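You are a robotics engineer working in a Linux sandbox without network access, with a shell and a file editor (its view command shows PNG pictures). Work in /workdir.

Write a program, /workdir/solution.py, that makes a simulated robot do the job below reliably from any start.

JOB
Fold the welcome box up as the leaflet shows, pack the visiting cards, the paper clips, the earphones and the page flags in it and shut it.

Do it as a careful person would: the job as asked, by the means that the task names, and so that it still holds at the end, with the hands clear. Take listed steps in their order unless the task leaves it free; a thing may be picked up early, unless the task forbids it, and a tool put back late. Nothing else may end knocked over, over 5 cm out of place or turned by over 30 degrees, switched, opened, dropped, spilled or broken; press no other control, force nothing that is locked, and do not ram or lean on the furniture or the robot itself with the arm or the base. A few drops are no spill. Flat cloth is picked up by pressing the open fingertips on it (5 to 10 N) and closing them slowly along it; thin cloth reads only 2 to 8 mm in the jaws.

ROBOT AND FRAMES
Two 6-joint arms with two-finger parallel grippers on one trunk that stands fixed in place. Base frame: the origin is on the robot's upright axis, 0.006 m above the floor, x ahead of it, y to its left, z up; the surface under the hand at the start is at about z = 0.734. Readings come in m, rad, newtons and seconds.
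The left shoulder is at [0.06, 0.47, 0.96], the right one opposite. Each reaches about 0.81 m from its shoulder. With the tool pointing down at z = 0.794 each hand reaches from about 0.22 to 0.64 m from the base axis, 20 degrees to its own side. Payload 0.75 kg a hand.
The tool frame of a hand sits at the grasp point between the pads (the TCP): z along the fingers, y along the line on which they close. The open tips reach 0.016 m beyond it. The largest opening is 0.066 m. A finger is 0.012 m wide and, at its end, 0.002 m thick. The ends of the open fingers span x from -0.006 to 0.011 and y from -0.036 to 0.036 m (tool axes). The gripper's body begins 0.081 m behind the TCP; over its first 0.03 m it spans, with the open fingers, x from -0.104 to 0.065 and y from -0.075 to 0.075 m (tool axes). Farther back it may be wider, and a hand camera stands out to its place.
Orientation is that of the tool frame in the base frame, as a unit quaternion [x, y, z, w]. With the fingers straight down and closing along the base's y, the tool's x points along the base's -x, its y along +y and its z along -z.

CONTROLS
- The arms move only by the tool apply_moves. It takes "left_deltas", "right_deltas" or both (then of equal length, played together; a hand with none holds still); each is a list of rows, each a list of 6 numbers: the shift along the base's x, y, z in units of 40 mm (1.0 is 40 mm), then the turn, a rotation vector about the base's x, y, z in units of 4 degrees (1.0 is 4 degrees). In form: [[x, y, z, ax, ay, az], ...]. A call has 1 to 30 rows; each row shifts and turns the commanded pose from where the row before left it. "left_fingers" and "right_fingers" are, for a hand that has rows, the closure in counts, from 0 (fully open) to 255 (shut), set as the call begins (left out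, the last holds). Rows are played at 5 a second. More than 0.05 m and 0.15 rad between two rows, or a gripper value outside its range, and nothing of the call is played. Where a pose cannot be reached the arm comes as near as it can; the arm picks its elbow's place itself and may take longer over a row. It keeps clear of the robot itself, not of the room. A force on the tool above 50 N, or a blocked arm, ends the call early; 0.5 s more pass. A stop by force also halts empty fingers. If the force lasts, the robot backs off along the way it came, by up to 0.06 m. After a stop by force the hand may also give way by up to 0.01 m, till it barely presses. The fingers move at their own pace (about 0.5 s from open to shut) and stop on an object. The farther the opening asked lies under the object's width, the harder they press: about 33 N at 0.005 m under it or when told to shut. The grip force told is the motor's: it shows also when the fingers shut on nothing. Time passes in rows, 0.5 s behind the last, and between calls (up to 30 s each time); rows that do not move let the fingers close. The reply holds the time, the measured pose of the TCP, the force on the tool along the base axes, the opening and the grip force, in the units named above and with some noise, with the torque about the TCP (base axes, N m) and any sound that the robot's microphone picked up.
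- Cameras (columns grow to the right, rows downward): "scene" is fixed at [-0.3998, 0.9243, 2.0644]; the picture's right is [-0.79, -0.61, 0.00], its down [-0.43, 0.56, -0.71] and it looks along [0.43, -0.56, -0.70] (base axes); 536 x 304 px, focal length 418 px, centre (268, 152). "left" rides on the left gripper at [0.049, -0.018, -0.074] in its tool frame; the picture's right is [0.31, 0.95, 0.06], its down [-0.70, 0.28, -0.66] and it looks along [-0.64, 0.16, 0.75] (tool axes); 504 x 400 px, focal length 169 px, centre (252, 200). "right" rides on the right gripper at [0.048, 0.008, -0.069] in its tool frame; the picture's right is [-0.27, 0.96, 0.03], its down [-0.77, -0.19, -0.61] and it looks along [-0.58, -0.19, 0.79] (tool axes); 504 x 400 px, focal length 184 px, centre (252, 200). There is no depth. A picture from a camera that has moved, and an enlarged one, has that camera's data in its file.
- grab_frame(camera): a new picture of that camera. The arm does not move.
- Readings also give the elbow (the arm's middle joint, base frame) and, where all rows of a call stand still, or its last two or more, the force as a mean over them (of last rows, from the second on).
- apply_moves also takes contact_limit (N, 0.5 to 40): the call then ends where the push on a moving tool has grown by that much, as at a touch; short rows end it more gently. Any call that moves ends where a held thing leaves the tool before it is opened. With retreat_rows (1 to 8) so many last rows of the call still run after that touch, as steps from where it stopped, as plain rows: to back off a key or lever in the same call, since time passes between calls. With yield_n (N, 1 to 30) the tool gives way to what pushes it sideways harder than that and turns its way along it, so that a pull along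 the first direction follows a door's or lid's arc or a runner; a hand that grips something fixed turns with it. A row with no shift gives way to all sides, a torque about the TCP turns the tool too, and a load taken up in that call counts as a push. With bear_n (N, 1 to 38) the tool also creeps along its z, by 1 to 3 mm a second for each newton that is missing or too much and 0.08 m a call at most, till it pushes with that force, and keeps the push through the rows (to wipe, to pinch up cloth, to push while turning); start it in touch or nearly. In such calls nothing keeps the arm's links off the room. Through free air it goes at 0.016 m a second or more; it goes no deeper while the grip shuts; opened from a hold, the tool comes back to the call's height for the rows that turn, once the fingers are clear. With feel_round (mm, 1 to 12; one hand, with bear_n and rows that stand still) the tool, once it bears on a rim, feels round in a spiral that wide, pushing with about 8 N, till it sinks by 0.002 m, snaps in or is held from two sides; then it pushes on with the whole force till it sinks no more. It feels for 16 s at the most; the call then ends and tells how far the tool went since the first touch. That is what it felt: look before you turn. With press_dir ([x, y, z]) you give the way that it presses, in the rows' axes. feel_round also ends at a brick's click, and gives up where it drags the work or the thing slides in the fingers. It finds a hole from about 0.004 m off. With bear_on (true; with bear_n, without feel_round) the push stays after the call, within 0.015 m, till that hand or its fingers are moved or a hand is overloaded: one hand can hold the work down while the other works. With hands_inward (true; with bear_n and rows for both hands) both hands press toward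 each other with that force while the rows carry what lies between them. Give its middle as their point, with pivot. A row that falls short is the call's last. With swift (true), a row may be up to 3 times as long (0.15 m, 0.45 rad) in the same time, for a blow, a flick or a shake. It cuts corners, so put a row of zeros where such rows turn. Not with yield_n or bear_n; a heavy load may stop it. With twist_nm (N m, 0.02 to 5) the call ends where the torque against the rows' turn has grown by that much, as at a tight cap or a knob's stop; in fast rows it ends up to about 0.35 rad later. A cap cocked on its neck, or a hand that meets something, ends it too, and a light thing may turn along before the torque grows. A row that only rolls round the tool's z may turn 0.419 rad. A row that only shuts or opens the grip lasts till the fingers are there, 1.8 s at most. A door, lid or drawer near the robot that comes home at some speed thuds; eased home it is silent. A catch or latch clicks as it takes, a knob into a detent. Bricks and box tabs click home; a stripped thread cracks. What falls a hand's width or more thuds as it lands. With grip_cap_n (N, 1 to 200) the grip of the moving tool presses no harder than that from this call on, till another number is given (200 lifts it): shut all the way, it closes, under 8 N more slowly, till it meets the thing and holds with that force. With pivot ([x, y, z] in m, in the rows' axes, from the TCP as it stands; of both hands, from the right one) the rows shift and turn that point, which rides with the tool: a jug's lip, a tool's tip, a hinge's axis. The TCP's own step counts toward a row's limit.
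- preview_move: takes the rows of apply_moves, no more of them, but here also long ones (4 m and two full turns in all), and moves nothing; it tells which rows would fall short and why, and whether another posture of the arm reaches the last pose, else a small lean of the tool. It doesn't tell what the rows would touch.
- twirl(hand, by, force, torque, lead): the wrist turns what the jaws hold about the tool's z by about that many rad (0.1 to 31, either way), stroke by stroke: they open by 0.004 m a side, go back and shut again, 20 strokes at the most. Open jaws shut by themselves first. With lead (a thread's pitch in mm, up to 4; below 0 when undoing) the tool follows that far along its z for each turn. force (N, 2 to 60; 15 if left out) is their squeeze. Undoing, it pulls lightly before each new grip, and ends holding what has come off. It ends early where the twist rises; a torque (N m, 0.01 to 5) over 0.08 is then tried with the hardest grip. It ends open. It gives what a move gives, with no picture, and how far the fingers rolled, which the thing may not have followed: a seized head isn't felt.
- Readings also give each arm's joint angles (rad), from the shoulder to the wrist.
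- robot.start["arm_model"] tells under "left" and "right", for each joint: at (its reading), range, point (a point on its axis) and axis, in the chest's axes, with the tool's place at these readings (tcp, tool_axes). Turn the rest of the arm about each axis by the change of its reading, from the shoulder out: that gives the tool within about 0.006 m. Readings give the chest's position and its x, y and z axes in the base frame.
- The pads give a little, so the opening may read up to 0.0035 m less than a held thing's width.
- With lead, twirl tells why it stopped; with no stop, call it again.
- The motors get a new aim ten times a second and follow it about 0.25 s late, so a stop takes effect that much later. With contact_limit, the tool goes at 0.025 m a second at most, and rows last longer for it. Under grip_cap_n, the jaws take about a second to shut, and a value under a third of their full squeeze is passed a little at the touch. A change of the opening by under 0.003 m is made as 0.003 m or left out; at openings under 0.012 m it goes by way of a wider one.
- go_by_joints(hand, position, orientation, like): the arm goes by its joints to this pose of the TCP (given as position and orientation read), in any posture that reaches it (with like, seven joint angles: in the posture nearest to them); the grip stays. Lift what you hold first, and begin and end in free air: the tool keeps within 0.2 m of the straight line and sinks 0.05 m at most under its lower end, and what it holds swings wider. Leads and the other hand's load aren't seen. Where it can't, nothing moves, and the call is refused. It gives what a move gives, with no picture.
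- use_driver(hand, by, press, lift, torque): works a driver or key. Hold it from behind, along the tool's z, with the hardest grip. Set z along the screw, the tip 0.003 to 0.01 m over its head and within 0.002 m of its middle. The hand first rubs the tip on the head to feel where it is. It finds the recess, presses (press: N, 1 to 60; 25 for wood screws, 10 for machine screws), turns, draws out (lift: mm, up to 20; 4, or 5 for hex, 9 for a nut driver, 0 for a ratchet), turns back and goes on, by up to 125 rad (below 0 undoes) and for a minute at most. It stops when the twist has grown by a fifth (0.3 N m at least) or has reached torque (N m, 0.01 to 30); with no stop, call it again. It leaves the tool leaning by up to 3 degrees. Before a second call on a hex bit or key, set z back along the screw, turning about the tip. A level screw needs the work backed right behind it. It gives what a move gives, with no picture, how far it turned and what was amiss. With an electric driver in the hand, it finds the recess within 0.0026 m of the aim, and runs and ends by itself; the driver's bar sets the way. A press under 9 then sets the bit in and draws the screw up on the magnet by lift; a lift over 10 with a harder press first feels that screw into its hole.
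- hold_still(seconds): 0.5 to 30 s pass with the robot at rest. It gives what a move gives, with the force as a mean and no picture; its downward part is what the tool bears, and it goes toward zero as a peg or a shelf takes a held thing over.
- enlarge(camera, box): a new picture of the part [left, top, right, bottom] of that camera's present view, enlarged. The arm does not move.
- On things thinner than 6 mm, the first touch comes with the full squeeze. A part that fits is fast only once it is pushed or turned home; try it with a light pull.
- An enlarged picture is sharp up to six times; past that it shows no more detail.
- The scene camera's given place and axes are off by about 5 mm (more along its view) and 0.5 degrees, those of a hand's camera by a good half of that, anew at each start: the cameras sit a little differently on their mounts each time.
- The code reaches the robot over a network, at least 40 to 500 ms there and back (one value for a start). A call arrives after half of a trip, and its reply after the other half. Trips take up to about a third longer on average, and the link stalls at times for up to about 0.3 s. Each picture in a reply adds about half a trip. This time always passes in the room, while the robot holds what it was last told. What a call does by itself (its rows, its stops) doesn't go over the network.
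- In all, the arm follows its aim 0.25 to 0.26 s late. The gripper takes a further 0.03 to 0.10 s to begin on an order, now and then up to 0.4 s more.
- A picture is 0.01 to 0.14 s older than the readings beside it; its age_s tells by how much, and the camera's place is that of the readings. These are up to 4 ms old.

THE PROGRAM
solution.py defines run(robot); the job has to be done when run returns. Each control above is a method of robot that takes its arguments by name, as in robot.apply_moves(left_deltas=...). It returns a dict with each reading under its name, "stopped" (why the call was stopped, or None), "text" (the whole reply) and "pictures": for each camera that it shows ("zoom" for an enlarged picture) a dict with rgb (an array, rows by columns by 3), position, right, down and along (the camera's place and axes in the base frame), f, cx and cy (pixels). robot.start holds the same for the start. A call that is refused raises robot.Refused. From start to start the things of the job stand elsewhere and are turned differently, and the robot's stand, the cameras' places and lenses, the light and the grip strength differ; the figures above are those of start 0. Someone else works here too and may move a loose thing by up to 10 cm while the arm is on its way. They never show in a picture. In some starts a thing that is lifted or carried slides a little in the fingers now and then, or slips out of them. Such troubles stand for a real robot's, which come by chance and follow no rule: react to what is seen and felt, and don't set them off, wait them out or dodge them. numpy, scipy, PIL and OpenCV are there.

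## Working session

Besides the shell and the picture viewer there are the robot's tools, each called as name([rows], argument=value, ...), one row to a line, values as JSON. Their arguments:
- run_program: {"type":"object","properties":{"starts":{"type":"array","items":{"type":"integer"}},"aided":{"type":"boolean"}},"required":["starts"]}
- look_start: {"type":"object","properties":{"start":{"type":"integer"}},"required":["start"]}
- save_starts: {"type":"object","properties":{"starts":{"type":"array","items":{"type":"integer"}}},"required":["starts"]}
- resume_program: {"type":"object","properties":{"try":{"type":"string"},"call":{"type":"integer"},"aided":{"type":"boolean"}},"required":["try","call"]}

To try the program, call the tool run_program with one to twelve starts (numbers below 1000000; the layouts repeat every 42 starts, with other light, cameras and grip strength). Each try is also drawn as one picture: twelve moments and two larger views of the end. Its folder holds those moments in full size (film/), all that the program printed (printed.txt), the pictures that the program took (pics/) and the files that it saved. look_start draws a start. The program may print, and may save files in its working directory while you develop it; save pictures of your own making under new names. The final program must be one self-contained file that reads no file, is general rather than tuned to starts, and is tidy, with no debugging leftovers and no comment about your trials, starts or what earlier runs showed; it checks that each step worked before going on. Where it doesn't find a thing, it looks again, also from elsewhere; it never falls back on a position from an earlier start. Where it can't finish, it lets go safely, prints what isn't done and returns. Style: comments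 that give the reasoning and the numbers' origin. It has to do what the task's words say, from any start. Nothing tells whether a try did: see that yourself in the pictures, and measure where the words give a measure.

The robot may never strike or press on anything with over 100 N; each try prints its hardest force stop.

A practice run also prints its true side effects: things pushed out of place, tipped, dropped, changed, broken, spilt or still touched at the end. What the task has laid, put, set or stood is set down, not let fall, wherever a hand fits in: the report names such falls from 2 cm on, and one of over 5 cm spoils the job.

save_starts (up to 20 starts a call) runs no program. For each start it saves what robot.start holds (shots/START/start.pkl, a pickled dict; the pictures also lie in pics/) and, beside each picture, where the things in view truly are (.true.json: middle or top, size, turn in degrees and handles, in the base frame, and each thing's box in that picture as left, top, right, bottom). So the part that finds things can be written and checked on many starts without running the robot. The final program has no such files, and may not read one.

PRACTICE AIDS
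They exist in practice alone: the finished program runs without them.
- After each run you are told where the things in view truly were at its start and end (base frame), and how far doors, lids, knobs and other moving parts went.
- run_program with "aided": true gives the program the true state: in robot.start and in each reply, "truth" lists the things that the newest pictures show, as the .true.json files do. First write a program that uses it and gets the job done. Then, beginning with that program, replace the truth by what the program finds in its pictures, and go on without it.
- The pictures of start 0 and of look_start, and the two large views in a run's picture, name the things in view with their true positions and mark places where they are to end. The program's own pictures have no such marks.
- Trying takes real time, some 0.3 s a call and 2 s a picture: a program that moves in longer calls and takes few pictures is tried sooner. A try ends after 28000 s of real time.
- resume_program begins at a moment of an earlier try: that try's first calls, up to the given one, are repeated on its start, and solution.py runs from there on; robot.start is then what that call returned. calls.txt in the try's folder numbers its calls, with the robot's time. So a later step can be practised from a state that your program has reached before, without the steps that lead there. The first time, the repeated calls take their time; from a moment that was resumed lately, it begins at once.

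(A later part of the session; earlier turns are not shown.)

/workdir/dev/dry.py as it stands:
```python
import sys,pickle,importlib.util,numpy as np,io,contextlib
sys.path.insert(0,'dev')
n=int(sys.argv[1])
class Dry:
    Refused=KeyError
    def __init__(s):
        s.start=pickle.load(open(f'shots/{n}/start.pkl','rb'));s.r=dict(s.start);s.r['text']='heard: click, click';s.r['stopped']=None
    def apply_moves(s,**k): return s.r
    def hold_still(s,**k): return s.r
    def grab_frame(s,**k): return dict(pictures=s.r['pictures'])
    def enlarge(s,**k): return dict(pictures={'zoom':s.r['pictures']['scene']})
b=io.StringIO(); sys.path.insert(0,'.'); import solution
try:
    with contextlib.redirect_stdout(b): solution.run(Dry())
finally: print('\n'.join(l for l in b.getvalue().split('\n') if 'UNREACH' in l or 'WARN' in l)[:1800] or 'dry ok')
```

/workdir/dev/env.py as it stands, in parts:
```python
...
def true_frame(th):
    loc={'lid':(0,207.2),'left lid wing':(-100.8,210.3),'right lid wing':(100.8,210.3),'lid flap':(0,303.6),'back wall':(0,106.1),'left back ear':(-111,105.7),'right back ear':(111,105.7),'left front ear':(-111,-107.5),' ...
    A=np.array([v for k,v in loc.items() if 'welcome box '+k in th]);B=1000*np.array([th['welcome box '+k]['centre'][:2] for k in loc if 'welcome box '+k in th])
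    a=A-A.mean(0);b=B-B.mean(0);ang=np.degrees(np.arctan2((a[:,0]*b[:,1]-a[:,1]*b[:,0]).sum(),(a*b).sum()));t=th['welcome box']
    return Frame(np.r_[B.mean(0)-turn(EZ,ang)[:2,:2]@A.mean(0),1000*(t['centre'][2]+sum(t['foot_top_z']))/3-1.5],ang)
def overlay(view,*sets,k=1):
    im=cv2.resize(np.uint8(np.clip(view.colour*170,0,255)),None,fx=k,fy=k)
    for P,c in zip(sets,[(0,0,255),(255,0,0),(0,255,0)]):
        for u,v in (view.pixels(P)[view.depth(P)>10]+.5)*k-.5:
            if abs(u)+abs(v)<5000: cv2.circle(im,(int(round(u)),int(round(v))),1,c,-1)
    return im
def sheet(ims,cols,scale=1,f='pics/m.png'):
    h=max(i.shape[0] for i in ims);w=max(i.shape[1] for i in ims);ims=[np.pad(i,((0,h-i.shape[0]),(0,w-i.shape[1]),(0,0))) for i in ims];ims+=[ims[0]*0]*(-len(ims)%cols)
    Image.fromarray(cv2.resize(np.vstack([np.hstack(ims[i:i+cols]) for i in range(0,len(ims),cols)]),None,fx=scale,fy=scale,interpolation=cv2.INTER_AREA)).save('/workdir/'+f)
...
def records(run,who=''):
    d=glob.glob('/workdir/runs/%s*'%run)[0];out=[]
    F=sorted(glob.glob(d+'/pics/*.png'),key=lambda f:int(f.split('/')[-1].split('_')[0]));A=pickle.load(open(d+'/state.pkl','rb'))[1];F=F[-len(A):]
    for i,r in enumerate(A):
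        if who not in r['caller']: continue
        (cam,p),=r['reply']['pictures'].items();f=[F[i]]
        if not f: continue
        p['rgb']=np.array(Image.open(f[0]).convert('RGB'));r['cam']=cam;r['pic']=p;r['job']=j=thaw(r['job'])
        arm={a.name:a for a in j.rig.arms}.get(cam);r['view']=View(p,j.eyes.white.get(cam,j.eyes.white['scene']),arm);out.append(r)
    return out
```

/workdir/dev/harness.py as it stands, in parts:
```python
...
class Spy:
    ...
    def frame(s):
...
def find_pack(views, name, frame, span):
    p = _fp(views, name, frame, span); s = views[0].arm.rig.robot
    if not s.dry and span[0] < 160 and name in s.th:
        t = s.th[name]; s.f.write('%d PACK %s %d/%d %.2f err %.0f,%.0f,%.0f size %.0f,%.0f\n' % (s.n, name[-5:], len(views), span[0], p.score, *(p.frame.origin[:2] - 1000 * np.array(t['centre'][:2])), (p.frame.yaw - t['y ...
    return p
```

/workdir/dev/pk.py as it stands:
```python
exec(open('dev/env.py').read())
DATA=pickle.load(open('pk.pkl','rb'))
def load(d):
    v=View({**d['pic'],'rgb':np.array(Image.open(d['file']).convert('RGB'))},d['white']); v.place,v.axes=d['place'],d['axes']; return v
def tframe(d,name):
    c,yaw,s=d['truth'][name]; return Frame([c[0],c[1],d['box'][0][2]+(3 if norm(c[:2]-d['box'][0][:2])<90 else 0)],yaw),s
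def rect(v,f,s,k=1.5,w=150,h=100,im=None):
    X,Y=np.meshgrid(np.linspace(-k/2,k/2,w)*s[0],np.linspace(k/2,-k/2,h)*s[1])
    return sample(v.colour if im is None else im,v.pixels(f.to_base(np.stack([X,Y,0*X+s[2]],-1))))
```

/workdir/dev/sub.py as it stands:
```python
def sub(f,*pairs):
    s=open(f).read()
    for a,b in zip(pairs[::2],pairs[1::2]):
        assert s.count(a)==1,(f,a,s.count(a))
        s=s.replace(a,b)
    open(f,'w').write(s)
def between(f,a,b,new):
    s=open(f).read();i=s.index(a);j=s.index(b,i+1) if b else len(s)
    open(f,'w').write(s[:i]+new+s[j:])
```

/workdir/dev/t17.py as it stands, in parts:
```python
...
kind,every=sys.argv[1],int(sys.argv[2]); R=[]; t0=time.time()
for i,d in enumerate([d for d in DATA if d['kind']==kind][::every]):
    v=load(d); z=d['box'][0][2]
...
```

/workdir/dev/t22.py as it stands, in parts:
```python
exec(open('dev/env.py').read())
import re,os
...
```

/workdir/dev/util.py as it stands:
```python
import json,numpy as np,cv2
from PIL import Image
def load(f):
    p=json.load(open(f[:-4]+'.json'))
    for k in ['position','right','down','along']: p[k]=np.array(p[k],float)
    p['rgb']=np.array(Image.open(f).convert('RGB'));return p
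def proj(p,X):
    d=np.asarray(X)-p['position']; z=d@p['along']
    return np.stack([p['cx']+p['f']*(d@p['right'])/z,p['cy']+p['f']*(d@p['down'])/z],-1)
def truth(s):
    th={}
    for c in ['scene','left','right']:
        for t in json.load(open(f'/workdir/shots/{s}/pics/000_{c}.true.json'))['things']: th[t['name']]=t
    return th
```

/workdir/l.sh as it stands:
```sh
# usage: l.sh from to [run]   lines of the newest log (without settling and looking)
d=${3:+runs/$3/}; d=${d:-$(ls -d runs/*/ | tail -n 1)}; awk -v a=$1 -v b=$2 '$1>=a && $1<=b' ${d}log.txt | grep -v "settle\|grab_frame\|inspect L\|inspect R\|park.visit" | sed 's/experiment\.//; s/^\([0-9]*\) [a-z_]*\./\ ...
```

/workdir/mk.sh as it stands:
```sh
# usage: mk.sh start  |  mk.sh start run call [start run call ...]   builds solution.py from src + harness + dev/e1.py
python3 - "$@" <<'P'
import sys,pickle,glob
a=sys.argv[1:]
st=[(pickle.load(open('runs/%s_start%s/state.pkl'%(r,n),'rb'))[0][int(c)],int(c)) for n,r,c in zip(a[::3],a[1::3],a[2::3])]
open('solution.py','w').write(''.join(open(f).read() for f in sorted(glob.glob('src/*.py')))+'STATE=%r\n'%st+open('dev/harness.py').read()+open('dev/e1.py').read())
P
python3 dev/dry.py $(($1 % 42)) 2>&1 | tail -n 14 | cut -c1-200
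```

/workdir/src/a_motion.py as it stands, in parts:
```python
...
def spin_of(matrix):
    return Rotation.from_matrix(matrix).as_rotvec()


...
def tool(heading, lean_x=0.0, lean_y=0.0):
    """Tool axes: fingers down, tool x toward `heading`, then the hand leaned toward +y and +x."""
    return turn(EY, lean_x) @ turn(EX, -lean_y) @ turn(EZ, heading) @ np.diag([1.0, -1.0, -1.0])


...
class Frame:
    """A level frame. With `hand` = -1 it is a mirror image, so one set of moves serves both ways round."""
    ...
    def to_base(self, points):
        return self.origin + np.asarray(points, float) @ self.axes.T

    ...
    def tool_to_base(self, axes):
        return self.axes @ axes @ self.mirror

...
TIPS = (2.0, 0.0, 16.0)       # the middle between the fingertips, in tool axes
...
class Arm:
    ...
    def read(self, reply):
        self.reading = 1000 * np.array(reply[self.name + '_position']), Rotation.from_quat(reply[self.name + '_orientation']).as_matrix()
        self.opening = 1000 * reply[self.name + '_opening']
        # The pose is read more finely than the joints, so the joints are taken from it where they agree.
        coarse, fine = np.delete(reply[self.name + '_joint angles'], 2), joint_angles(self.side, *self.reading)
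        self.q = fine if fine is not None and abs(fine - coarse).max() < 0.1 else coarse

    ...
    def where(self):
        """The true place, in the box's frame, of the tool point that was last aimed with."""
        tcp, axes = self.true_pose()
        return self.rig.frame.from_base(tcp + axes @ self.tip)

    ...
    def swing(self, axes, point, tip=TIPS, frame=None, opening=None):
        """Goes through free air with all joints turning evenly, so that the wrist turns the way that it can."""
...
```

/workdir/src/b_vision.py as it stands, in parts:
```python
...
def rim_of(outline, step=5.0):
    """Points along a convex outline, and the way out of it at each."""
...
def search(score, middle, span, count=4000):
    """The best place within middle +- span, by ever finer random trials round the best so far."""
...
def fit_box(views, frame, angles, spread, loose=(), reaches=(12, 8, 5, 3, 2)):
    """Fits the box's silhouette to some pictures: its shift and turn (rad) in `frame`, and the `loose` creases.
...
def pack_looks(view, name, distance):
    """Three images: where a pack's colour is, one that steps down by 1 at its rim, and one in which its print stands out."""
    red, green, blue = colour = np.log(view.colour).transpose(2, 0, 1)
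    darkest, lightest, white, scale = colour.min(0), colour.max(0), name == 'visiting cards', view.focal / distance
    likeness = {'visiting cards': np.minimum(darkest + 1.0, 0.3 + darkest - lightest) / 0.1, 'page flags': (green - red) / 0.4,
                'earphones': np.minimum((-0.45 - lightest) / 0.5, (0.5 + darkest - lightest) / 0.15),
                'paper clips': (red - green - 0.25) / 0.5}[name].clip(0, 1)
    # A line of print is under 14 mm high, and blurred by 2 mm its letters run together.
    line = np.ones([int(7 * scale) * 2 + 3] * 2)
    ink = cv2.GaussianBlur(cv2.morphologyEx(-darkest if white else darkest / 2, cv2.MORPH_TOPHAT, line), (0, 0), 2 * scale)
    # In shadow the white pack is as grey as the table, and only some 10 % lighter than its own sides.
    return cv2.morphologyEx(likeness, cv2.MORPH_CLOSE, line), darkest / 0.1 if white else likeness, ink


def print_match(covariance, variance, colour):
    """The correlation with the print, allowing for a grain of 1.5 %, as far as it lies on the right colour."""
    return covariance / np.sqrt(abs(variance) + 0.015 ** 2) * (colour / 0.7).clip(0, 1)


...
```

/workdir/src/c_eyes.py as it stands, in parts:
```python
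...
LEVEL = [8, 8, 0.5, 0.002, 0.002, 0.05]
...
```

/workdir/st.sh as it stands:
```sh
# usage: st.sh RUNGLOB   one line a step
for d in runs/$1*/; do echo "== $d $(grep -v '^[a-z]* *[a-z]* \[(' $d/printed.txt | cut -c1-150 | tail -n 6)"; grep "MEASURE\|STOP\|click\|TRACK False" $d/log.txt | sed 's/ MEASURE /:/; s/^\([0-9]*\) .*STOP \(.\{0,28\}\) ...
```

```bash
cd /workdir && cat > /tmp/a.py <<'EOF'
exec(open('dev/env.py').read())
for run in sys.argv[1:]:
    d=glob.glob('runs/%s'%run)[0]; A=pickle.load(open(d+'/state.pkl','rb'))[1]; o=[]
    for r in records(run,'carry'):
        j=r['job']; prev=[a for a in A if a['n']<r['n'] and 'inspect' in a['caller']][-1]
        fit=fit_box([r['view']],j.rig.frame,j.angles,LEVEL+[15],['back wall']); t=1000*np.subtract(r['th']['welcome box']['centre'],prev['th']['welcome box']['centre'])@j.rig.frame.axes
        o.append('%s n%d %.0f,%.0f,%.1f true %.0f,%.0f sd %.1f'%(r['cam'][0],fit.points,*fit.shift[:2],np.degrees(fit.swing[2]),*t[:2],np.sqrt(np.trace(fit.covariance[:2,:2]))))
    print(run[4:],' | '.join(o))
EOF
python3 /tmp/a.py 075_start9 075_start4 075_start6 075_start8 075_start10 075_start12 075_start13 074_start1; sh l.sh 697 808 075_start12 | grep -v "visit\|stand_clear" | cut -c1-100
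```

```text
start9 r n45 1,0,0.2 true 0,0 sd 0.4
start4 l n64 -2,1,-0.3 true 0,0 sd 0.3 | r n61 1,1,0.3 true 0,0 sd 0.3 | l n44 -3,1,0.0 true 0,0 sd 0.3 | r n61 -1,1,-0.1 true 0,0 sd 0.4
start6 l n105 0,1,-0.1 true 0,0 sd 0.2 | l n57 0,1,-0.5 true 0,0 sd 0.4 | r n68 2,-0,0.3 true -0,-1 sd 0.4 | r n52 -1,1,-0.4 true 0,0 sd 0.5
start8 l n132 -2,0,0.2 true 0,0 sd 0.2 | r n68 -0,1,0.3 true 0,0 sd 0.3 | r n64 -1,-0,0.1 true 0,0 sd 0.3 | l n62 -2,1,0.0 true 0,0 sd 0.4
start10 l n125 1,0,0.1 true 0,0 sd 0.2 | r n94 0,1,0.1 true 0,0 sd 0.2 | l n23 -0,1,-1.3 true 0,0 sd 0.6 | r n155 -0,-1,-0.1 true 0,0 sd 0.2
start12 l n27 -0,6,0.4 true 0,0 sd 3.4 | r n58 1,1,0.3 true 0,0 sd 0.3 | l n44 0,8,-0.2 true -1,8 sd 0.2 | r n143 -1,1,-0.3 true 0,0 sd 0.1
start13 r n72 0,0,-0.1 true 0,0 sd 0.2 | l n129 -0,-0,-0.1 true 0,0 sd 0.2 | l n55 1,-0,-0.5 true 0,0 sd 0.3 | r n146 1,0,-0.0 true 0,0 sd 0.1
start1 l n103 -2,0,-0.0 true 0,0 sd 0.3 | r n51 5,-0,0.4 true 0,0 sd 0.5 | r n106 -1,15,-0.0 true -0,14 sd 0.2 | l n46 -0,1,0.1 true 0,0 sd 0.5
698 take L 85,411,163.2 e0,-1,2 F8,-1,2 w65.8 
700 take L 78,411,103.8 e0,0,2 F-1,0,-3 w65.8 
701 PACK cards 2/20 0.89 err -5,1,0 size 0,-1
701 PACK cards 1/20 0.88 err -4,1,-0 size 1,-1
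702 grasp L 68,410,42.6 e-1,-2,3 F-1,0,-2 w65.8 
707 grasp L 69,411,14.7 e0,0,3 F0,0,-2 
708 grasp L 69,412,13.0 e0,1,1 F0,0,-0 w0.0 
709 grasp L 69,412,13.0 e0,1,1 F-1,0,-2 w0.0 
710 grasp L 68,411,13.0 e0,0,1 F1,0,-1 w66.1 
711 grasp L 68,411,13.0 e0,0,1 F2,1,-1 
712 grasp L 70,412,94.0 e1,1,2 F1,-1,4 
713 take L 72,412,152.6 e3,0,1 F0,0,3 
714 take L 86,413,163.1 e1,2,2 F8,0,1 w66.1 
716 take L 80,412,103.8 e1,0,2 F0,0,-2 w66.1 
717 PACK cards 2/20 0.38 err 60,12,1 size -11,-19
717 PACK cards 1/20 0.39 err 60,12,2 size -11,-19
717 PACK cards 1/130 0.59 err 5,2,-1 size 2,-18
717 PACK cards 1/130 0.60 err 188,-17,-1 size -11,-18
718 take L 79,411,162.5 e1,0,1 F0,0,4 
719 take L 139,360,150.4 e2,1,1 F-8,2,1 w66.1 
721 take L 163,362,95.3 e1,1,1 F7,-2,-1 w66.1 
722 PACK cards 2/20 0.57 err 185,5,-1 size -11,-19
722 PACK cards 1/20 0.56 err 186,4,-1 size -11,-19
722 PACK cards 1/130 0.56 err 187,-15,-2 size -11,-17
722 PACK cards 1/130 0.56 err 186,4,-1 size -11,-19
723 take L 164,363,153.9 e3,2,-0 F0,0,4 
724 take L 87,413,162.0 e1,1,1 F8,0,1 w66.1 
726 take L 80,412,104.6 e0,0,3 F-1,1,-2 w66.1 
727 PACK cards 2/20 0.38 err 60,12,1 size -11,-19
727 PACK cards 1/20 0.39 err 60,12,1 size -11,-19
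727 PACK cards 1/130 0.59 err 187,-16,-3 size -11,-19
727 PACK cards 1/130 0.59 err 188,-17,-1 size -10,-17
728 take L 82,411,162.9 e2,0,1 F0,0,3 
729 take L 138,363,150.8 e2,0,2 F-7,1,0 w66.1 
731 take L 162,364,96.2 e2,1,2 F7,-1,-2 w66.1 
732 PACK cards 2/20 0.56 err 185,5,-2 size -11,-18
732 PACK cards 1/20 0.54 err 185,5,-2 size -11,-14
732 PACK cards 1/130 0.60 err 185,5,-2 size -11,-19
732 PACK cards 1/130 0.54 err 185,5,-2 size -11,-14
733 take L 164,365,155.8 e4,2,2 F0,0,4 
734 take L 135,382,151.7 e2,1,3 F-6,3,2 w66.1 
736 take L 158,383,95.7 e0,1,1 F6,0,-1 w66.1 
737 PACK cards 2/20 0.56 err 187,4,-2 size -11,-15
737 PACK cards 1/20 0.55 err 186,4,1 size -11,-15
737 PACK cards 1/130 0.60 err 185,4,-3 size -11,-19
737 PACK cards 1/130 0.55 err 186,4,1 size -11,-15
738 take L 161,383,156.7 e3,1,3 F0,1,4 
739 take L 137,384,150.0 e3,1,1 F-8,1,2 w66.1 
741 take L 159,383,94.9 e1,1,1 F7,-2,-1 w66.1 
742 PACK cards 2/20 0.56 err 187,5,-2 size -11,-15
742 PACK cards 1/20 0.55 err 187,5,-1 size -11,-15
742 PACK cards 1/130 0.58 err 187,4,-2 size -11,-17
742 PACK cards 1/130 0.55 err 187,5,-1 size -11,-15
743 take L 159,383,155.2 e1,1,1 F0,1,2 
744 take L 137,383,150.4 e2,1,1 F-7,1,1 w66.1 
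746 take L 161,382,95.1 e1,1,1 F7,-1,-0 w66.1 
747 PACK cards 2/20 0.56 err 187,4,-2 size -11,-16
747 PACK cards 1/20 0.55 err 186,4,-1 size -11,-17
747 PACK cards 1/130 0.57 err 187,4,-3 size -11,-17
747 PACK cards 1/130 0.55 err 186,4,-1 size -11,-17
748 take L 163,384,154.5 e3,2,0 F0,0,4 
749 take L 97,412,161.7 e2,0,1 F8,0,2 w66.1 
751 take L 90,411,101.5 e1,0,0 F-2,-1,-2 w66.1 
752 PACK cards 2/20 0.38 err 59,11,-1 size -11,-19
752 PACK cards 1/20 0.40 err 59,13,3 size -11,-19
752 PACK cards 1/130 0.58 err 188,-16,-2 size -11,-17
752 PACK cards 1/130 0.60 err 189,-17,-1 size -11,-17
753 take L 89,412,160.9 e1,0,-1 F0,-1,3 
754 take L 139,361,149.6 e2,1,1 F-8,1,0 w66.1 
756 take L 163,362,95.4 e1,2,1 F7,-2,-1 w66.1 
757 PACK cards 2/20 0.56 err 187,5,-1 size -11,-15
757 PACK cards 1/20 0.55 err 185,4,-1 size -11,-18
757 PACK cards 1/130 0.58 err 187,5,-2 size -11,-18
757 PACK cards 1/130 0.55 err 185,4,-1 size -11,-18
758 take L 164,363,156.1 e2,3,2 F0,0,3 
759 take L 136,383,150.4 e1,1,1 F-8,2,2 w66.1 
761 take L 160,383,94.9 e0,1,1 F6,-1,-2 w66.1 
762 PACK cards 2/20 0.55 err 187,4,-2 size -11,-15
762 PACK cards 1/20 0.55 err 185,4,-1 size -11,-17
762 PACK cards 1/130 0.58 err 187,5,-2 size -11,-15
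762 PACK cards 1/130 0.55 err 185,4,-1 size -11,-17
763 take L 164,383,155.3 e4,1,1 F0,0,3 
789 TRACK True err -1,1,0.1 at 409,1,-0 t1783
793 TRACK True err -2,1,0.1 at 408,1,-0 t1789
795 take L 24,380,163.3 e0,1,2 F6,-2,1 w66.1 
797 take L 18,379,102.8 e1,0,1 F-1,0,-2 w66.1 
798 PACK cards 2/20 0.88 err -3,1,-0 size 0,-0
798 PACK cards 1/20 0.88 err -3,1,-1 size 1,-0
799 grasp L 6,379,41.9 e-1,1,2 F-2,-1,-3 w66.1 
803 grasp L 6,378,12.8 e0,0,1 F-1,0,-2 
804 grasp L 6,378,12.1 e-1,0,0 F0,0,-3 w60.5 
805 grasp L 6,378,12.1 e-1,0,0 F1,0,-3 w60.5 
806 carry L 8,378,211.1 e2,0,-1 F0,0,5 
807 carry L 29,269,211.9 e1,9,0 F6,-3,2 
808 carry L 30,261,213.0 e2,1,1 F5,-4,1 
```

```bash
cd /workdir && python3 dev/t16.py 075 && cat > /tmp/a.py <<'EOF'
exec(open('dev/pk.py').read())
ims=[]
for d in DATA:
    if d['run']=='075_start12' and d['n'] in (715,717,720):
        v=load(d); f,s=tframe(d,'visiting cards'); p=find_pack([v],'visiting cards',Frame(f.origin+[120,0,0]),(100,100)); print(p.score,p.size,p.frame.origin)
        rim=lambda f,s:f.to_base(rim_of(np.array([(-1,-1,2),(1,-1,2),(1,1,2),(-1,1,2)])*s/2,3)[0])
        ims.append(overlay(v,rim(f,s),rim(p.frame,p.size)))
sheet(ims,3,.7)
EOF
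python3 /tmp/a.py
```

```text
075_start10 075_start11 075_start12 075_start13 075_start4 075_start6 075_start8 075_start9 800
0.57169 [83.6 49.7 20. ] [609.8 361.2 742.6]
0.60333437 [81.9 49.7 20. ] [609.2 360.5 742.6]
0.5610357 [82.4 49.7 20. ] [608.4 361.7 742.6]
```

View /workdir/pics/m.png

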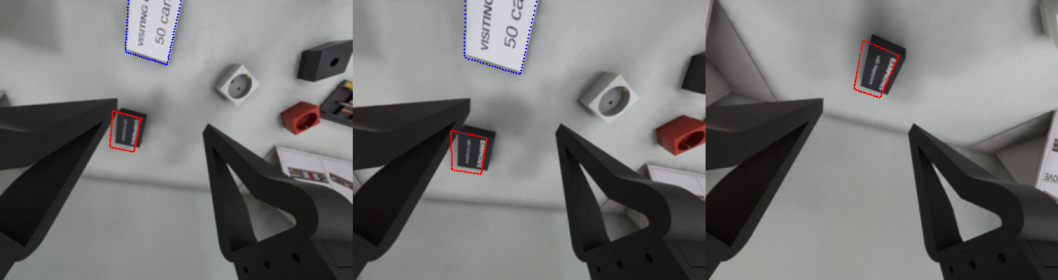

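```bash
cd /workdir && nproc && python3 - <<'EOF'
exec(open('dev/sub.py').read())
sub('src/b_vision.py',"return cv2.morphologyEx(likeness, cv2.MORPH_CLOSE, line), darkest","return likeness, darkest",
 "(colour / 0.7).clip(0, 1)","(colour / 0.65).clip(0, 1)")
sub('dev/t17.py',"if d['kind']==kind]","if d['kind']==kind and d['run']!='072_start8']")
EOF
export OMP_NUM_THREADS=1; (python3 dev/t17.py take 2 > /tmp/o1 & python3 dev/t17.py box 2 > /tmp/o2 & python3 dev/t17.py survey 2 > /tmp/o3 & wait); cat /tmp/o1 /tmp/o2 /tmp/o3
```

```text
2
s/call 0.72
cards 39 hits [73. 80. 86. 89.] yaw sd 0.4 size [ 0.6 -0.6] [0.7 0.6] false []
flags 18 hits [81. 82. 84. 86.] yaw sd 0.4 size [-0.2 -0.1] [0.5 0.6] false []
hones 20 hits [75. 78. 83. 89.] yaw sd 0.5 size [-0.2  0.3] [0.7 1.8] false []
clips 19 hits [81. 85. 90. 91.] yaw sd 0.5 size [-0.6 -1.6] [0.7 0.9] false []
s/call 0.45
cards 46 hits [64. 67. 89. 90.] yaw sd 0.5 size [ 1.4 -2. ] [1.  2.9] false ['0.62 072/10:1238', '0.60 072/10:1106', '0.42 075/10:784', '0.38 074/4:912']
flags 33 hits [66. 67. 69. 79.] yaw sd 0.5 size [-0.2 -0.2] [1.6 0.8] false ['0.42 074/4:912', '0.04 072/7:705', '0.03 075/4:846', '0.03 075/4:915']
hones 37 hits [59. 62. 66. 68.] yaw sd 1.0 size [ 2.8 -0.2] [1.9 3.3] false ['0.32 075/12:791', '0.30 068/2:664', '0.30 075/12:694', '0.28 075/12:787']
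clips 27 hits [70. 71. 74. 81.] yaw sd 0.6 size [ 0.7 -0.2] [1.6 2.7] false ['0.03 075/9:766', '0.02 074/4:793', '0.02 074/4:761', '0.01 068/0:792']
s/call 0.63
cards 64 hits [54. 62. 85. 90.] yaw sd 0.4 size [ 0.5 -1.2] [2.4 2.9] false ['0.48 068/5:49', '0.47 068/5:58', '0.47 068/16:56', '0.46 068/5:132']
flags 58 hits [18. 58. 70. 78.] yaw sd 2.0 size [-0.6 -1.7] [1.  2.4] false ['0.32 072/6:584', '0.31 072/1:86', '0.30 072/1:53', '0.29 068/3:53']
hones 63 hits [38. 74. 82. 86.] yaw sd 0.6 size [-1.4 -1.6] [1.  1.3] false ['0.43 068/5:132', '0.42 068/5:58', '0.42 075/12:691', '0.41 075/12:60']
clips 74 hits [ 4. 44. 67. 81.] yaw sd 1.2 size [-1.7 -2.7] [1.  1.6] false ['0.44 068/0:103', '0.43 068/0:49', '0.40 075/11:51', '0.39 075/13:51']
```

```bash
cd /workdir && sh st.sh 075_start6 | tail -n 1; n=$(grep -n "tuck_ears\|grip_wall" runs/075_start6/log.txt | head -1 | cut -d: -f2 | cut -d' ' -f1); sh l.sh $((n-12)) $((n+75)) 075_start6 | cut -c1-130 | uniq -f1 | head -64
```

```text
141:LS=11/14 167:RS=27/27 193:LS=78/78 209:RS=78/78 221:LS=72/74 221:LB=86/86 233:RS=74/73 233:RB=86/87 254:LS=74/74 254:LF=76/77 267:RS=74/74 267:RF=76/78 283:WT=15/14 300:FW=55/54 305:LB=84/86 305:RB=86/87 369:click click 388:STOP(stopped in row 5 (right hand) 396 TRACK False err -0,1,-0.3 at 401,2,2 t840 433:LB=84/86 433:RB=86/87 444:RB=90/91 455:LB=86/88 489:BW=38/90 LID=3/-0 535:RW=30/30 563:LW=13/13 589:RW=92/93 603:LW=88/89 617:FL=23/19 631:FL=72/72 672:BW=38/91 LID=4/0 685:BW=37/41 LID=5/0 879:BW=88/89 LID=89/93 
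368 press_tabs R 34,-79,5.3 e0,-1,-0 f0,0,-8 F6,7,-9 w8.5 WT70 IW110 tab-75.6,3.1 
369 press_tabs R 35,-78,2.7 e0,0,-3 F-2,-2,1 w14.6 LS89 RS90 FW89 WT90 IW89 tab-74.4,1.0 box-2,-1,1 click click
370 press L -67,-76,50.7 e0,-1,-0 f0,-11,-34 F-6,2,-30 LS90 WT93 IW87 BW-1 box-2,-1,1 tilt1 
371 press_tabs FW90 WT95 IW85 box-2,-2,1 
372 let_go L -67,-79,121.2 e0,-155,-40 F0,1,3 WT93 IW86 box-3,0,1 left hand out of reach, approached as far as the arm can: row 16
373 release_wall R 34,-79,3.4 e0,-1,-2 F2,2,-0 w65.6 FW89 
374 release_wall R 34,-78,107.5 e0,1,2 F1,2,4 
379 TRACK True err -0,1,-0.3 at 401,2,2 t817
380 grip_wall R 56,-71,112.4 e56,7,2 F-10,-11,-0 w35.7 box0,-1,0 right hand out of reach, approached as far as the arm can: row 2 
381 grip_wall R 56,-72,112.7 e56,6,53 F-11,-10,1 right hand out of reach, approached as far as the arm can: row 1 (row 1: the arm 
386 grip_wall R 57,-71,114.2 e57,7,99 F-10,-9,0 right hand out of reach, approached as far as the arm can: row 1 (row 1: the arm w
387 grip_wall R 57,-72,112.9 e57,6,98 F-11,-11,1 w3.1 
388 stand_clear L 44,-126,130.2 e75,-91,-20 F-6,10,-0 w66.0 STOP stopped in row 5 (right hand): the arm was blocked (hand on the o
389 stand_clear R 161,-192,146.6 e45,-27,38 F8,4,1 w15.0 right hand out of reach, approached as far as the arm can: row 2 (row 2: 
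390 stand_clear R 161,-192,146.6 e45,-27,38 F9,3,-0 stops so far: 1
391 stand_clear R 161,-192,146.6 e45,-27,38 F8,4,1 stops so far: 1
396 TRACK False err -0,1,-0.3 at 401,2,2 t840
400 TRACK True err -5,2,-1.4 at 396,3,1 t845
401 grip_wall R 81,-171,169.2 e81,-93,59 F-8,-2,-9 w35.7 box5,-2,1 stops so far: 1
402 grip_wall R 86,-165,150.1 e86,-87,90 F-5,2,-19 right hand out of reach, approached as far as the arm can: row 2 (row 2: the ar
407 grip_wall R 85,-165,148.8 e85,-87,134 F-4,3,-18 right hand out of reach, approached as far as the arm can: row 1 (row 1: the a
408 grip_wall R 85,-165,148.8 e85,-87,134 F-5,0,-19 w3.4 stops so far: 1
409 stand_clear R 155,-249,251.1 e69,-84,102 F10,6,5 w15.6 stops so far: 1
410 stand_clear R 155,-249,251.1 e69,-84,102 F11,6,4 stops so far: 1
411 stand_clear R 155,-249,251.1 e69,-84,102 F11,5,4 stops so far: 1
413 stand_clear L 47,-121,116.8 e0,1,3 F-4,5,2 w66.0 stops so far: 1
414 stand_clear L 47,-121,116.8 e0,0,3 F-3,5,3 stops so far: 1
415 stand_clear L 46,-120,118.0 e-2,2,-9 F-5,8,1 stops so far: 1
420 TRACK True err 0,1,-0.3 at 401,2,2 t877
421 grip_wall R 69,-166,206.3 e69,-88,96 F-9,-7,-1 w36.0 box0,-1,0 stops so far: 1
422 grip_wall R 68,-168,167.6 e68,-90,108 F-3,-2,-2 stops so far: 1
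427 grip_wall R 0,-77,17.2 e0,1,2 F-1,-1,-2 stops so far: 1
428 grip_wall R 0,-77,16.4 e0,1,1 F1,3,-6 w8.8 FW90 IW88 box0,1,0 stops so far: 1
429 grip_wall R 0,-75,16.8 e0,3,2 F-5,-4,2 box-1,2,1 stops so far: 1
433 TRACK True err 0,0,-0.2 at 405,-103,0 t904
433 MEASURE LB=84/86
433 MEASURE RB=86/87
434 tuck_ears L 59,117,109.4 e-2,1,-1 F0,0,-3 w0.0 box0,0,0 stops so far: 1
435 tuck_ears L 60,117,27.3 e-1,1,-1 F-1,1,-3 stops so far: 1
438 tuck_ears L 61,43,30.7 e3,1,3 F11,-11,-2 RB154 box0,-1,0 stops so far: 1
439 tuck_ears RB151 stops so far: 1
440 tuck_ears L 53,104,112.2 e2,-1,2 F-1,1,4 RB91 stops so far: 1
444 TRACK True err 0,1,-0.4 at 405,-103,0 t942
444 MEASURE RB=90/91
445 tuck_ears L -61,115,112.4 e1,0,2 F-6,7,2 w0.0 stops so far: 1
446 tuck_ears L -61,115,30.7 e0,-1,3 F0,1,-1 stops so far: 1
449 tuck_ears L -54,43,29.0 e4,0,1 F3,-8,-1 LB148 stops so far: 1
450 tuck_ears stops so far: 1
451 tuck_ears L -48,105,111.1 e2,1,1 F-1,1,4 LB88 stops so far: 1
455 TRACK True err -0,1,-0.4 at 405,-103,0 t980
455 MEASURE LB=86/88
```

```bash
cd /workdir && for d in runs/07[2-5]*/; do grep "out of reach" $d/log.txt | head -3 | sed "s|^\([0-9]* [a-z_.]*\) .*\(left\|right\) hand out of reach, approached as far as the arm can|$d \1|" | cut -c1-260; done; grep -h "^372 \|^380 \|^381 " runs/075_start6/log.txt runs/075_start6/calls.txt | cut -c1-600
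```

```text
496 hold.press R 24,198,1.6 e-2,-3,-0 f0,0,-32 F-16,-21,-26  right hand out of reach, approached as far as the arm can: row 11 (row 11: joint 2 at its end (1 is at the shoulder); short by 0.008 m and 0.017 rad)
638 fold_lid_panels.pry L -101,212,22.0 e20,6,-5 F-3,6,6 LW61 right hand out of reach, approached as far as the arm can: row 12 (row 12: joint 2 at its end (1 is at the shoulder); short by 0.012 m and 0.017 rad)
372 press_tabs.let_go L -67,-79,121.2 e0,-155,-40 F0,1,3 WT93 IW86 box-3,0,1 left hand out of reach, approached as far as the arm can: row 16 (row 16: the arm would meet the other arm; short by 0.024 m and 0.0 rad)
375 park.visit L -34,-33,137.9 e-24,-433,-82 F-4,9,2 w66.0  left hand out of reach, approached as far as the arm can: row 4 (row 4: the arm would meet the other arm; short by 0.013 m and 0.052 rad)
376 _in.inspect R 11,-79,131.0 e56,-19,-39 F-15,-9,7 w65.3  right hand out of reach, approached as far as the arm can: row 3 (row 3: the arm would meet the other arm; short by 0.023 m and 0.052 rad)
437 press_tabs.bear_on_wall L -64,-72,86.8 e2,4,21 F3,-9,-1  left hand out of reach, approached as far as the arm can: row 6 (row 6: the arm would meet the other arm; short by 0.004 m and 0.0 rad)
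438 bear_on_wall.settle L -65,-73,87.9 e1,3,22 F3,-9,-0  left hand out of reach, approached as far as the arm can: row 1 (row 1: the arm would meet the other arm; short by 0.023 m and 0.035 rad)
439 bear_on_wall.settle L -65,-73,87.9 e1,3,22 F3,-9,-2  left hand out of reach, approached as far as the arm can: row 1 (row 1: the arm would meet the other arm; short by 0.01 m and 0.035 rad)
372 press_tabs.let_go L -67,-79,121.2 e0,-155,-40 F0,1,3 WT93 IW86 box-3,0,1 left hand out of reach, approached as far as the arm can: row 16 (row 16: the arm would meet the other arm; short by 0.024 m and 0.0 rad)
380 tuck_ears.grip_wall R 56,-71,112.4 e56,7,2 F-10,-11,-0 w35.7  box0,-1,0 right hand out of reach, approached as far as the arm can: row 2 (row 2: the arm would meet the other arm; short by 0.004 m and 0.017 rad)
381 tuck_ears.grip_wall R 56,-72,112.7 e56,6,53 F-11,-10,1  right hand out of reach, approached as far as the arm can: row 1 (row 1: the arm would meet the other arm; short by 0.039 m and 0.035 rad)
372 808.8 s apply_moves
380 819.8 s apply_moves
381 820.7 s apply_moves
```

```bash
cd /workdir && grep -c "out of reach" runs/07[2-5]*/log.txt | grep -v ":0"; for d in 075_start8 075_start10 075_start12 075_start13 075_start4 075_start9 074_start1 074_start4; do grep -q "out of reach" runs/$d/log.txt && { echo $d; n=$(grep "out of reach" runs/$d/log.txt | head -1 | cut -d' ' -f1); awk -v a=$((n-4)) -v b=$((n+14)) '$1>=a && $1<=b' runs/$d/log.txt | sed 's/hand out of reach, approached as far as the arm can//' | cut -c1-170; }; done; grep -h "fell short\|falls short\|out of reach" runs/0[0-6]*/printed.txt | sort | uniq | head -3 | cut -c1-500
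```

```text
runs/075_start13/log.txt:1
runs/075_start4/log.txt:1
runs/075_start6/log.txt:16
runs/075_start9/log.txt:8
075_start13
492 fold_lid_panels.hold R 27,196,9.0 e2,-4,0 F7,8,-3  
493 hold.settle R 25,199,10.2 e0,-1,1 F9,9,-3  
494 hold.touch R 25,200,1.8 e0,0,2 F8,9,-5  
495 hold.touch R 26,201,1.6 e1,1,4 F7,9,-6  box-1,-4,0 tilt1 
496 hold.press R 24,198,1.6 e-2,-3,-0 f0,0,-32 F-16,-21,-26  right : row 11 (row 11: joint 2 at its end (1 is at the shoulder); short by 0.008 m and 0.017 rad)
497 _in.inspect L -45,351,170.5 e0,1,1 F-6,2,1 w65.6  
498 inspect.view grab_frame left
499 _in.inspect L 30,351,168.3 e0,1,-2 F6,-3,1 w65.6  
500 inspect.view grab_frame left
500 TRACK True err 1,4,0.3 at 411,-105,-1 t1211
501 fold_lid_panels.pry L -126,202,80.3 e0,-1,0 F0,1,-2 w65.6  
502 fold_lid_panels.pry L -127,202,4.5 e-1,-1,-2 F-1,1,-2  
503 pry.settle L -125,203,4.3 e1,0,-2 F0,1,-2  
504 pry.touch L -126,203,-0.5 e0,0,3 F0,-3,-5  
505 fold_lid_panels.pry L -128,204,-0.3 e-2,1,0 f0,0,-4 F-4,5,3  
506 fold_lid_panels.pry L -122,206,-0.6 e2,3,-0 f7,0,-4 F12,-7,-7  
507 pry.give_way L -122,206,-0.8 e0,3,-0 f7,0,-4 F13,-8,-12  
508 fold_lid_panels.pry L -122,206,-0.7 e1,3,-0 f15,0,-2 F22,-10,-14  
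509 fold_lid_panels.pry L -120,206,28.8 e1,0,1 F-4,4,5 LW6 
510 fold_lid_panels.pry L -119,238,99.0 e2,1,1 F-3,6,1  
075_start4
634 fold_lid_panels.pry L -129,204,-1.5 e-2,1,-0 f0,0,-4 F-1,2,1  
635 fold_lid_panels.pry L -123,207,-1.3 e3,4,0 f7,0,-4 F11,-7,-8  
636 pry.give_way L -123,207,-1.3 e0,4,0 f7,0,-4 F11,-7,-7  
637 fold_lid_panels.pry L -123,206,-1.5 e1,3,-0 f17,0,-2 F21,-8,-10 LW6 
638 fold_lid_panels.pry L -101,212,22.0 e20,6,-5 F-3,6,6 LW61 right : row 12 (row 12: joint 2 at its end (1 is at the shoulder); short by 0.012 m and 0.017 rad)
639 fold_lid_panels.pry L -97,241,95.4 e25,6,-1 F-2,6,3 LW34 
640 _in.inspect L -24,357,168.5 e21,7,-2 F-2,2,2 w65.5  
641 inspect.view grab_frame left
642 _in.inspect L 53,356,170.0 e23,6,0 F8,-4,2 w65.5  
643 inspect.view grab_frame left
643 TRACK True err 6,-9,-0.4 at 415,-102,4 t1374
643 MEASURE LW=36/34
644 hold.let_go R -19,213,108.2 e-44,12,-4 F0,0,2  box-13,13,1 
645 fold_lid_panels.hold R -44,167,94.8 e-44,11,-5 F-8,-9,2 w65.5  
646 fold_lid_panels.hold R -45,168,5.2 e-45,12,-4 F6,6,-2  box-13,14,1 tilt2 
647 hold.settle R -42,168,5.2 e-42,12,-4 F1,0,-1 LID-1 box-13,13,1 tilt1 
648 hold.settle R -6,155,8.1 e-6,-1,-1 F6,7,-3 BW3 box-13,13,1 
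649 hold.settle R 0,157,8.0 e0,1,-1 F7,7,-3 IW87 
650 hold.touch R 2,159,3.2 e2,3,3 F0,0,-4  box-13,13,1 tilt2 
651 hold.press R 1,158,1.6 e-1,-1,-2 f0,0,-32 F1,-3,-29  box-13,13,1 tilt3 
652 _in.inspect L -22,315,170.4 e23,5,0 F-7,5,1 w65.5  
075_start9
433 lock_front_wall.pinch_walls R 31,-73,11.0 e0,0,-0 f0,0,-8 F5,6,-10 WT72 IW109 tab-75.6,3.0 
434 press_tabs.let_go L -2,76,152.1 e0,0,3 F1,0,4 LS89 LB85 RB86 IW108 tab-75.6,2.9 box3,-1,-1 
435 lock_front_wall.press_tabs L -67,-30,92.4 e-1,0,2 F2,-7,-0 w0.0 tab-75.7,2.9 
436 press_tabs.bear_on_wall L -67,-30,92.5 e-1,0,3 F2,-7,-1 tab-75.6,2.9 
437 press_tabs.bear_on_wall L -64,-72,86.8 e2,4,21 F3,-9,-1  left : row 6 (row 6: the arm would meet the other arm; short by 0.004 m and 0.0 rad)
438 bear_on_wall.settle L -65,-73,87.9 e1,3,22 F3,-9,-0  left : row 1 (row 1: the arm would meet the other arm; short by 0.023 m and 0.035 rad)
439 bear_on_wall.settle L -65,-73,87.9 e1,3,22 F3,-9,-2  left : row 1 (row 1: the arm would meet the other arm; short by 0.01 m and 0.035 rad)
440 bear_on_wall.settle L -65,-73,87.9 e1,3,22 F3,-10,-0  left : row 1 (row 1: the arm would meet the other arm; short by 0.01 m and 0.035 rad)
441 bear_on_wall.settle L -65,-73,87.9 e1,3,22 F3,-9,-1  left : row 1 (row 1: the arm would meet the other arm; short by 0.01 m and 0.035 rad)
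442 press_tabs.bear_on_wall L -65,-77,55.4 e1,-1,7 F0,-1,-2  
443 bear_on_wall.press L -69,-76,53.2 e-4,2,-2 f0,-6,-17 F-2,-1,-12  
444 lock_front_wall.press_tabs R 31,-78,10.9 e0,0,-0 f0,0,-8 F1,1,-9 w8.6 RS89 WT74 IW106 tab-75.6,2.7 
445 lock_front_wall.press_tabs R 28,-79,3.0 e-3,-1,-8 F-7,-7,1 w14.4 WT82 IW97 tab-74.3,1.9 click click
446 bear_on_wall.press L -69,-74,51.2 e0,1,-1 f0,-11,-34 F-9,9,-23 FW91 WT89 IW90 
447 lock_front_wall.press_tabs LS90 RS90 WT94 IW85 box2,-1,-1 
448 press_tabs.let_go L -69,-76,86.5 e1,-151,-76 F-2,0,4 FW89 left : row 15 (row 15: the arm would meet the other arm; short by 0.031 m and 0.0 rad)
449 lock_front_wall.release_wall R 28,-80,3.6 e-2,-1,-8 F-4,-5,3 w65.9  box2,4,0 
450 lock_front_wall.release_wall R 28,-79,111.5 e-3,-1,0 F0,1,4  
451 park.visit L -9,243,163.4 e-2,-159,-57 F-6,5,0 w65.5  
```

```bash
cd /workdir
cp dev/e1.py dev/e_do.py; cat > dev/e1.py <<'EOF'
import re
def experiment(job):
    rig=job.rig; s=rig.robot; L=job.back; f=rig.frame
    if s.dry: return
    print({k:[j['range'] for j in v['joints']] if 'joints' in v else str(v)[:10] for k,v in s.start.get('arm_model',{}).items() if k=='left'})
    def rows(arm,poses):
        at,o=arm.sent,[]
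        for axes,p in poses:
            A=f.tool_to_base(axes); T=f.to_base(p)-A@np.array(TIPS)
            o.append(np.append((T-at[0])/40,np.degrees(spin_of(A@at[1].T))/4).tolist()); at=T,A
        return o
    for lean in (-20,-25,-30):
        o=[]
        for y,z in ((-76,30),(-76,54),(-76,70),(-76,90),(-76,130),(-50,90),(-30,100)):
            X=np.arange(-96,-20,3); t=s.robot.preview_move(left_deltas=rows(L,[(tool(90,lean,24),(-96,-30,100))]+[(tool(90,lean,24),(x,y,z)) for x in X]))['text']
            m=re.search(r'row (\d+)',t); o.append('%d,%d:%s'%(y,z,(X[int(m.group(1))-2],'other' in t) if m else 'ok'))
            if (lean,z)==(-20,130): print(t[:400])
        print(lean,*o)
    s.k={}
    r=s.robot.apply_moves(left_deltas=rows(L,[(tool(90,-20,24),p) for p in ((-66,-50,100),(-60,-70,100),(-40,-90,100),(-66,-60,100),(-66,-30,100))]),right_deltas=[[0,0,0,0,0,0]]*5)
    print([l for l in r['text'].splitlines() if not l.startswith(('left_','right_','chest','truth'))],r['stopped'],[k for k in r if not k.startswith(('left','right'))]); L.read(r); print(L.where())
    r=s.robot.apply_moves(left_deltas=[[0,1,0,0,0,0],[0]*6,[0]*6]); L.read(r); print(L.where())
EOF
sh mk.sh 9 075 436; python3 -c "
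import pickle;s=pickle.load(open('shots/9/start.pkl','rb'))['arm_model']['left'];print([j['range'] for j in (s['joints'] if 'joints' in s else [])] or str(s)[:900])"
```

```text
dry ok
{'at': [0.95958, 0.56566, 0.0, 0.86324, 0.00122, 1.73695, 0.95487], 'range': [[-3.05433, 3.05433], [-1.81514, 1.22173], [0.0, 0.0], [0.03491, 3.10669], [-3.05433, 3.05433], [-1.8326, 2.19911], [-3.05433, 3.05433]], 'point': [[0.06, 0.47, -0.0481], [0.06, 0.47, 0.0], [0.06, 0.47, 0.0], [0.1811, 0.2971, 0.2213], [0.2947, 0.135, 0.2496], [0.3515, 0.0539, 0.2637], [0.35, 0.0559, 0.159]], 'axis': [[0.0, 0.0, -1.0], [0.819, 0.5738, 0.0], [0.0, 0.0, 0.0], [0.819, 0.5738, 0.0], [-0.568, 0.8108, -0.1414], [0.8191, 0.5737, -0.0011], [0.0149, -0.0193, 0.9997]], 'slides': [False, False, False, False, False, False, False], 'tcp': [0.3486, 0.0577, 0.0641], 'tool_axes': [[-0.9999, 0.0041, 0.0142], [0.0044, 0.9998, 0.0192], [-0.0141, 0.0193, -0.9997]]}
```

resume_program(try="075_start9", call=436)

```text
start 9: the program ran to its end; ended at 901 s after 23 calls; force stops 0; side effects: welcome front is still touched; welcome inner is still touched; picture: runs/076_start9/film.png
truly, at the start (base frame, m): welcome box middle [0.395, -0.166, 0.749], turned 6.0 degrees; visiting cards middle [0.421, -0.461, 0.758], turned -68.0 degrees; welcome box inside top [0.394, -0.164, 0.751], turned 6.0 degrees; paper clips middle [0.576, 0.308, 0.758], turned -98.0 degrees; earphones middle [0.499, -0.384, 0.759], turned -160.0 degrees; page flags middle [0.289, 0.272, 0.757], turned 147.0 degrees; welcome box inner wall middle [0.411, -0.326, 0.749], turned to 0.0 degrees (shut 90.0, open 0.0); welcome box wall top middle [0.408, -0.299, 0.749], turned to -0.0 degrees (shut 90.0, open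 0.0); welcome box right front ear middle [0.516, -0.261, 0.749], turned to -0.0 degrees (shut 90.0, open 0.0); welcome box front wall middle [0.405, -0.271, 0.749], turned to -0.0 degrees (shut 90.0, open 0.0); welcome box lid middle [0.374, 0.041, 0.749], turned to 0.0 degrees (shut 90.0, open 0.0); welcome box lid flap middle [0.364, 0.136, 0.749], turned to 0.0 degrees (shut 90.0, open 0.0); welcome box left lid wing middle [0.273, 0.033, 0.749], turned to 0.0 degrees (shut 90.0, open 0.0); welcome box right side middle [0.505, -0.154, 0.749], turned to 0.0 degrees (shut 90.0, open 0.0); welcome box left front ear middle [0.295, -0.284, 0.749], turned to -0.0 degrees (shut 90.0, open 0.0); welcome box right lid wing middle [0.474, 0.054, 0.749], turned to 0.0 degrees (shut 90.0, open 0.0)
truly, at the end (base frame, m): welcome box middle [0.408, -0.002, 0.749], turned 1.0 degrees; visiting cards middle [0.421, -0.461, 0.758], turned -68.0 degrees; welcome box inside top [0.408, 0.0, 0.751], turned 1.0 degrees; paper clips middle [0.576, 0.308, 0.758], turned -98.0 degrees; earphones middle [0.598, -0.39, 0.759], turned -91.0 degrees; page flags middle [0.383, 0.388, 0.757], turned -180.0 degrees; welcome box right front ear middle [0.467, -0.079, 0.774], turned to 89.6 degrees (shut 90.0, open 0.0); welcome box inner wall middle [0.41, -0.077, 0.776], turned to 108.1 degrees (shut 90.0, open 0.0); welcome box front wall middle [0.41, -0.084, 0.774], turned to 90.0 degrees (shut 90.0, open 0.0); welcome box wall top middle [0.41, -0.08, 0.799], turned to 72.1 degrees (shut 90.0, open 0.0); welcome box left front ear middle [0.352, -0.082, 0.774], turned to 89.6 degrees (shut 90.0, open 0.0); welcome box right side middle [0.494, 0.0, 0.774], turned to 89.5 degrees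 (shut 90.0, open 0.0); welcome box left side middle [0.321, -0.004, 0.774], turned to 89.3 degrees (shut 90.0, open 0.0); welcome box right back ear middle [0.465, 0.08, 0.774], turned to 86.2 degrees (shut 90.0, open 0.0); welcome box left back ear middle [0.346, 0.077, 0.774], turned to 84.9 degrees (shut 90.0, open 0.0); welcome box back wall middle [0.405, 0.104, 0.749], turned to 0.0 degrees (shut 90.0, open 0.0)
truly, parts that move: welcome box inner wall turns from 90 (shut) to 0 (open) degrees: 0 at the start, -0.8 to 110.8 on the way, 108.1 at the end; welcome box wall top turns from 90 (shut) to 0 (open) degrees: -0 at the start, -0 to 98.7 on the way, 72.1 at the end; welcome box right front ear turns from 90 (shut) to 0 (open) degrees: -0 at the start, -17.8 to 129.1 on the way, 89.6 at the end; welcome box front wall turns from 90 (shut) to 0 (open) degrees: -0 at the start, -0 to 93.4 on the way, 90 at the end; welcome box lid turns from 90 (shut) to 0 (open) degrees: 0 at the start, 0 to 0 on the way, -0 at the end; welcome box lid flap turns from 90 (shut) to 0 (open) degrees: 0 at the start, 0 to 0 on the way, 0 at the end; welcome box left lid wing turns from 90 (shut) to 0 (open) degrees: 0 at the start, 0 to 0 on the way, 0 at the end; welcome box right side turns from 90 (shut) to 0 (open) degrees: 0 at the start, 0 to 132.5 on the way, 89.5 at the end
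{'left': "{'at': [0."}
left hand would fall short: row 20, 21, 22, 23, 24, 25, 26, 27 (row 20: the arm would meet the other arm; short by 0.005 m and 0.0 rad; no clear posture reaches the last pose from here; it does with the tool turned by [-0.192, -0.175, 0.0] rad about the base axes)
-20 -76,30:(np.int64(-27), True) -76,54:(np.int64(-33), True) -76,70:(np.int64(-39), True) -76,90:(np.int64(-42), True) -76,130:(np.int64(-42), True) -50,90:(np.int64(-39), True) -30,100:(np.int64(-24), True)
-25 -76,30:ok -76,54:(np.int64(-27), True) -76,70:(np.int64(-30), True) -76,90:(np.int64(-30), True) -76,130:(np.int64(-33), True) -50,90:(np.int64(-24), True) -30,100:ok
-30 -76,30:ok -76,54:ok -76,70:(np.int64(-21), True) -76,90:(np.int64(-24), True) -76,130:(np.int64(-21), True) -50,90:ok -30,100:ok
['clock: 900.3', 'left hand out of reach, approached as far as the arm can: row 3 (row 3: the arm would meet the other arm; short by 0.013 m and 0.0 rad)', "left joints allow a turn about the tool's z of: [0.0, 0.0]", "right joints allow a turn about the tool's z of: [2.094, -3.84]"] None ['stopped', 'text', 'clock', 'chest position', 'chest axes', 'pictures']
[-54.5 -67.7  90.6]
[-52.9 -66.9  89.4]
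```

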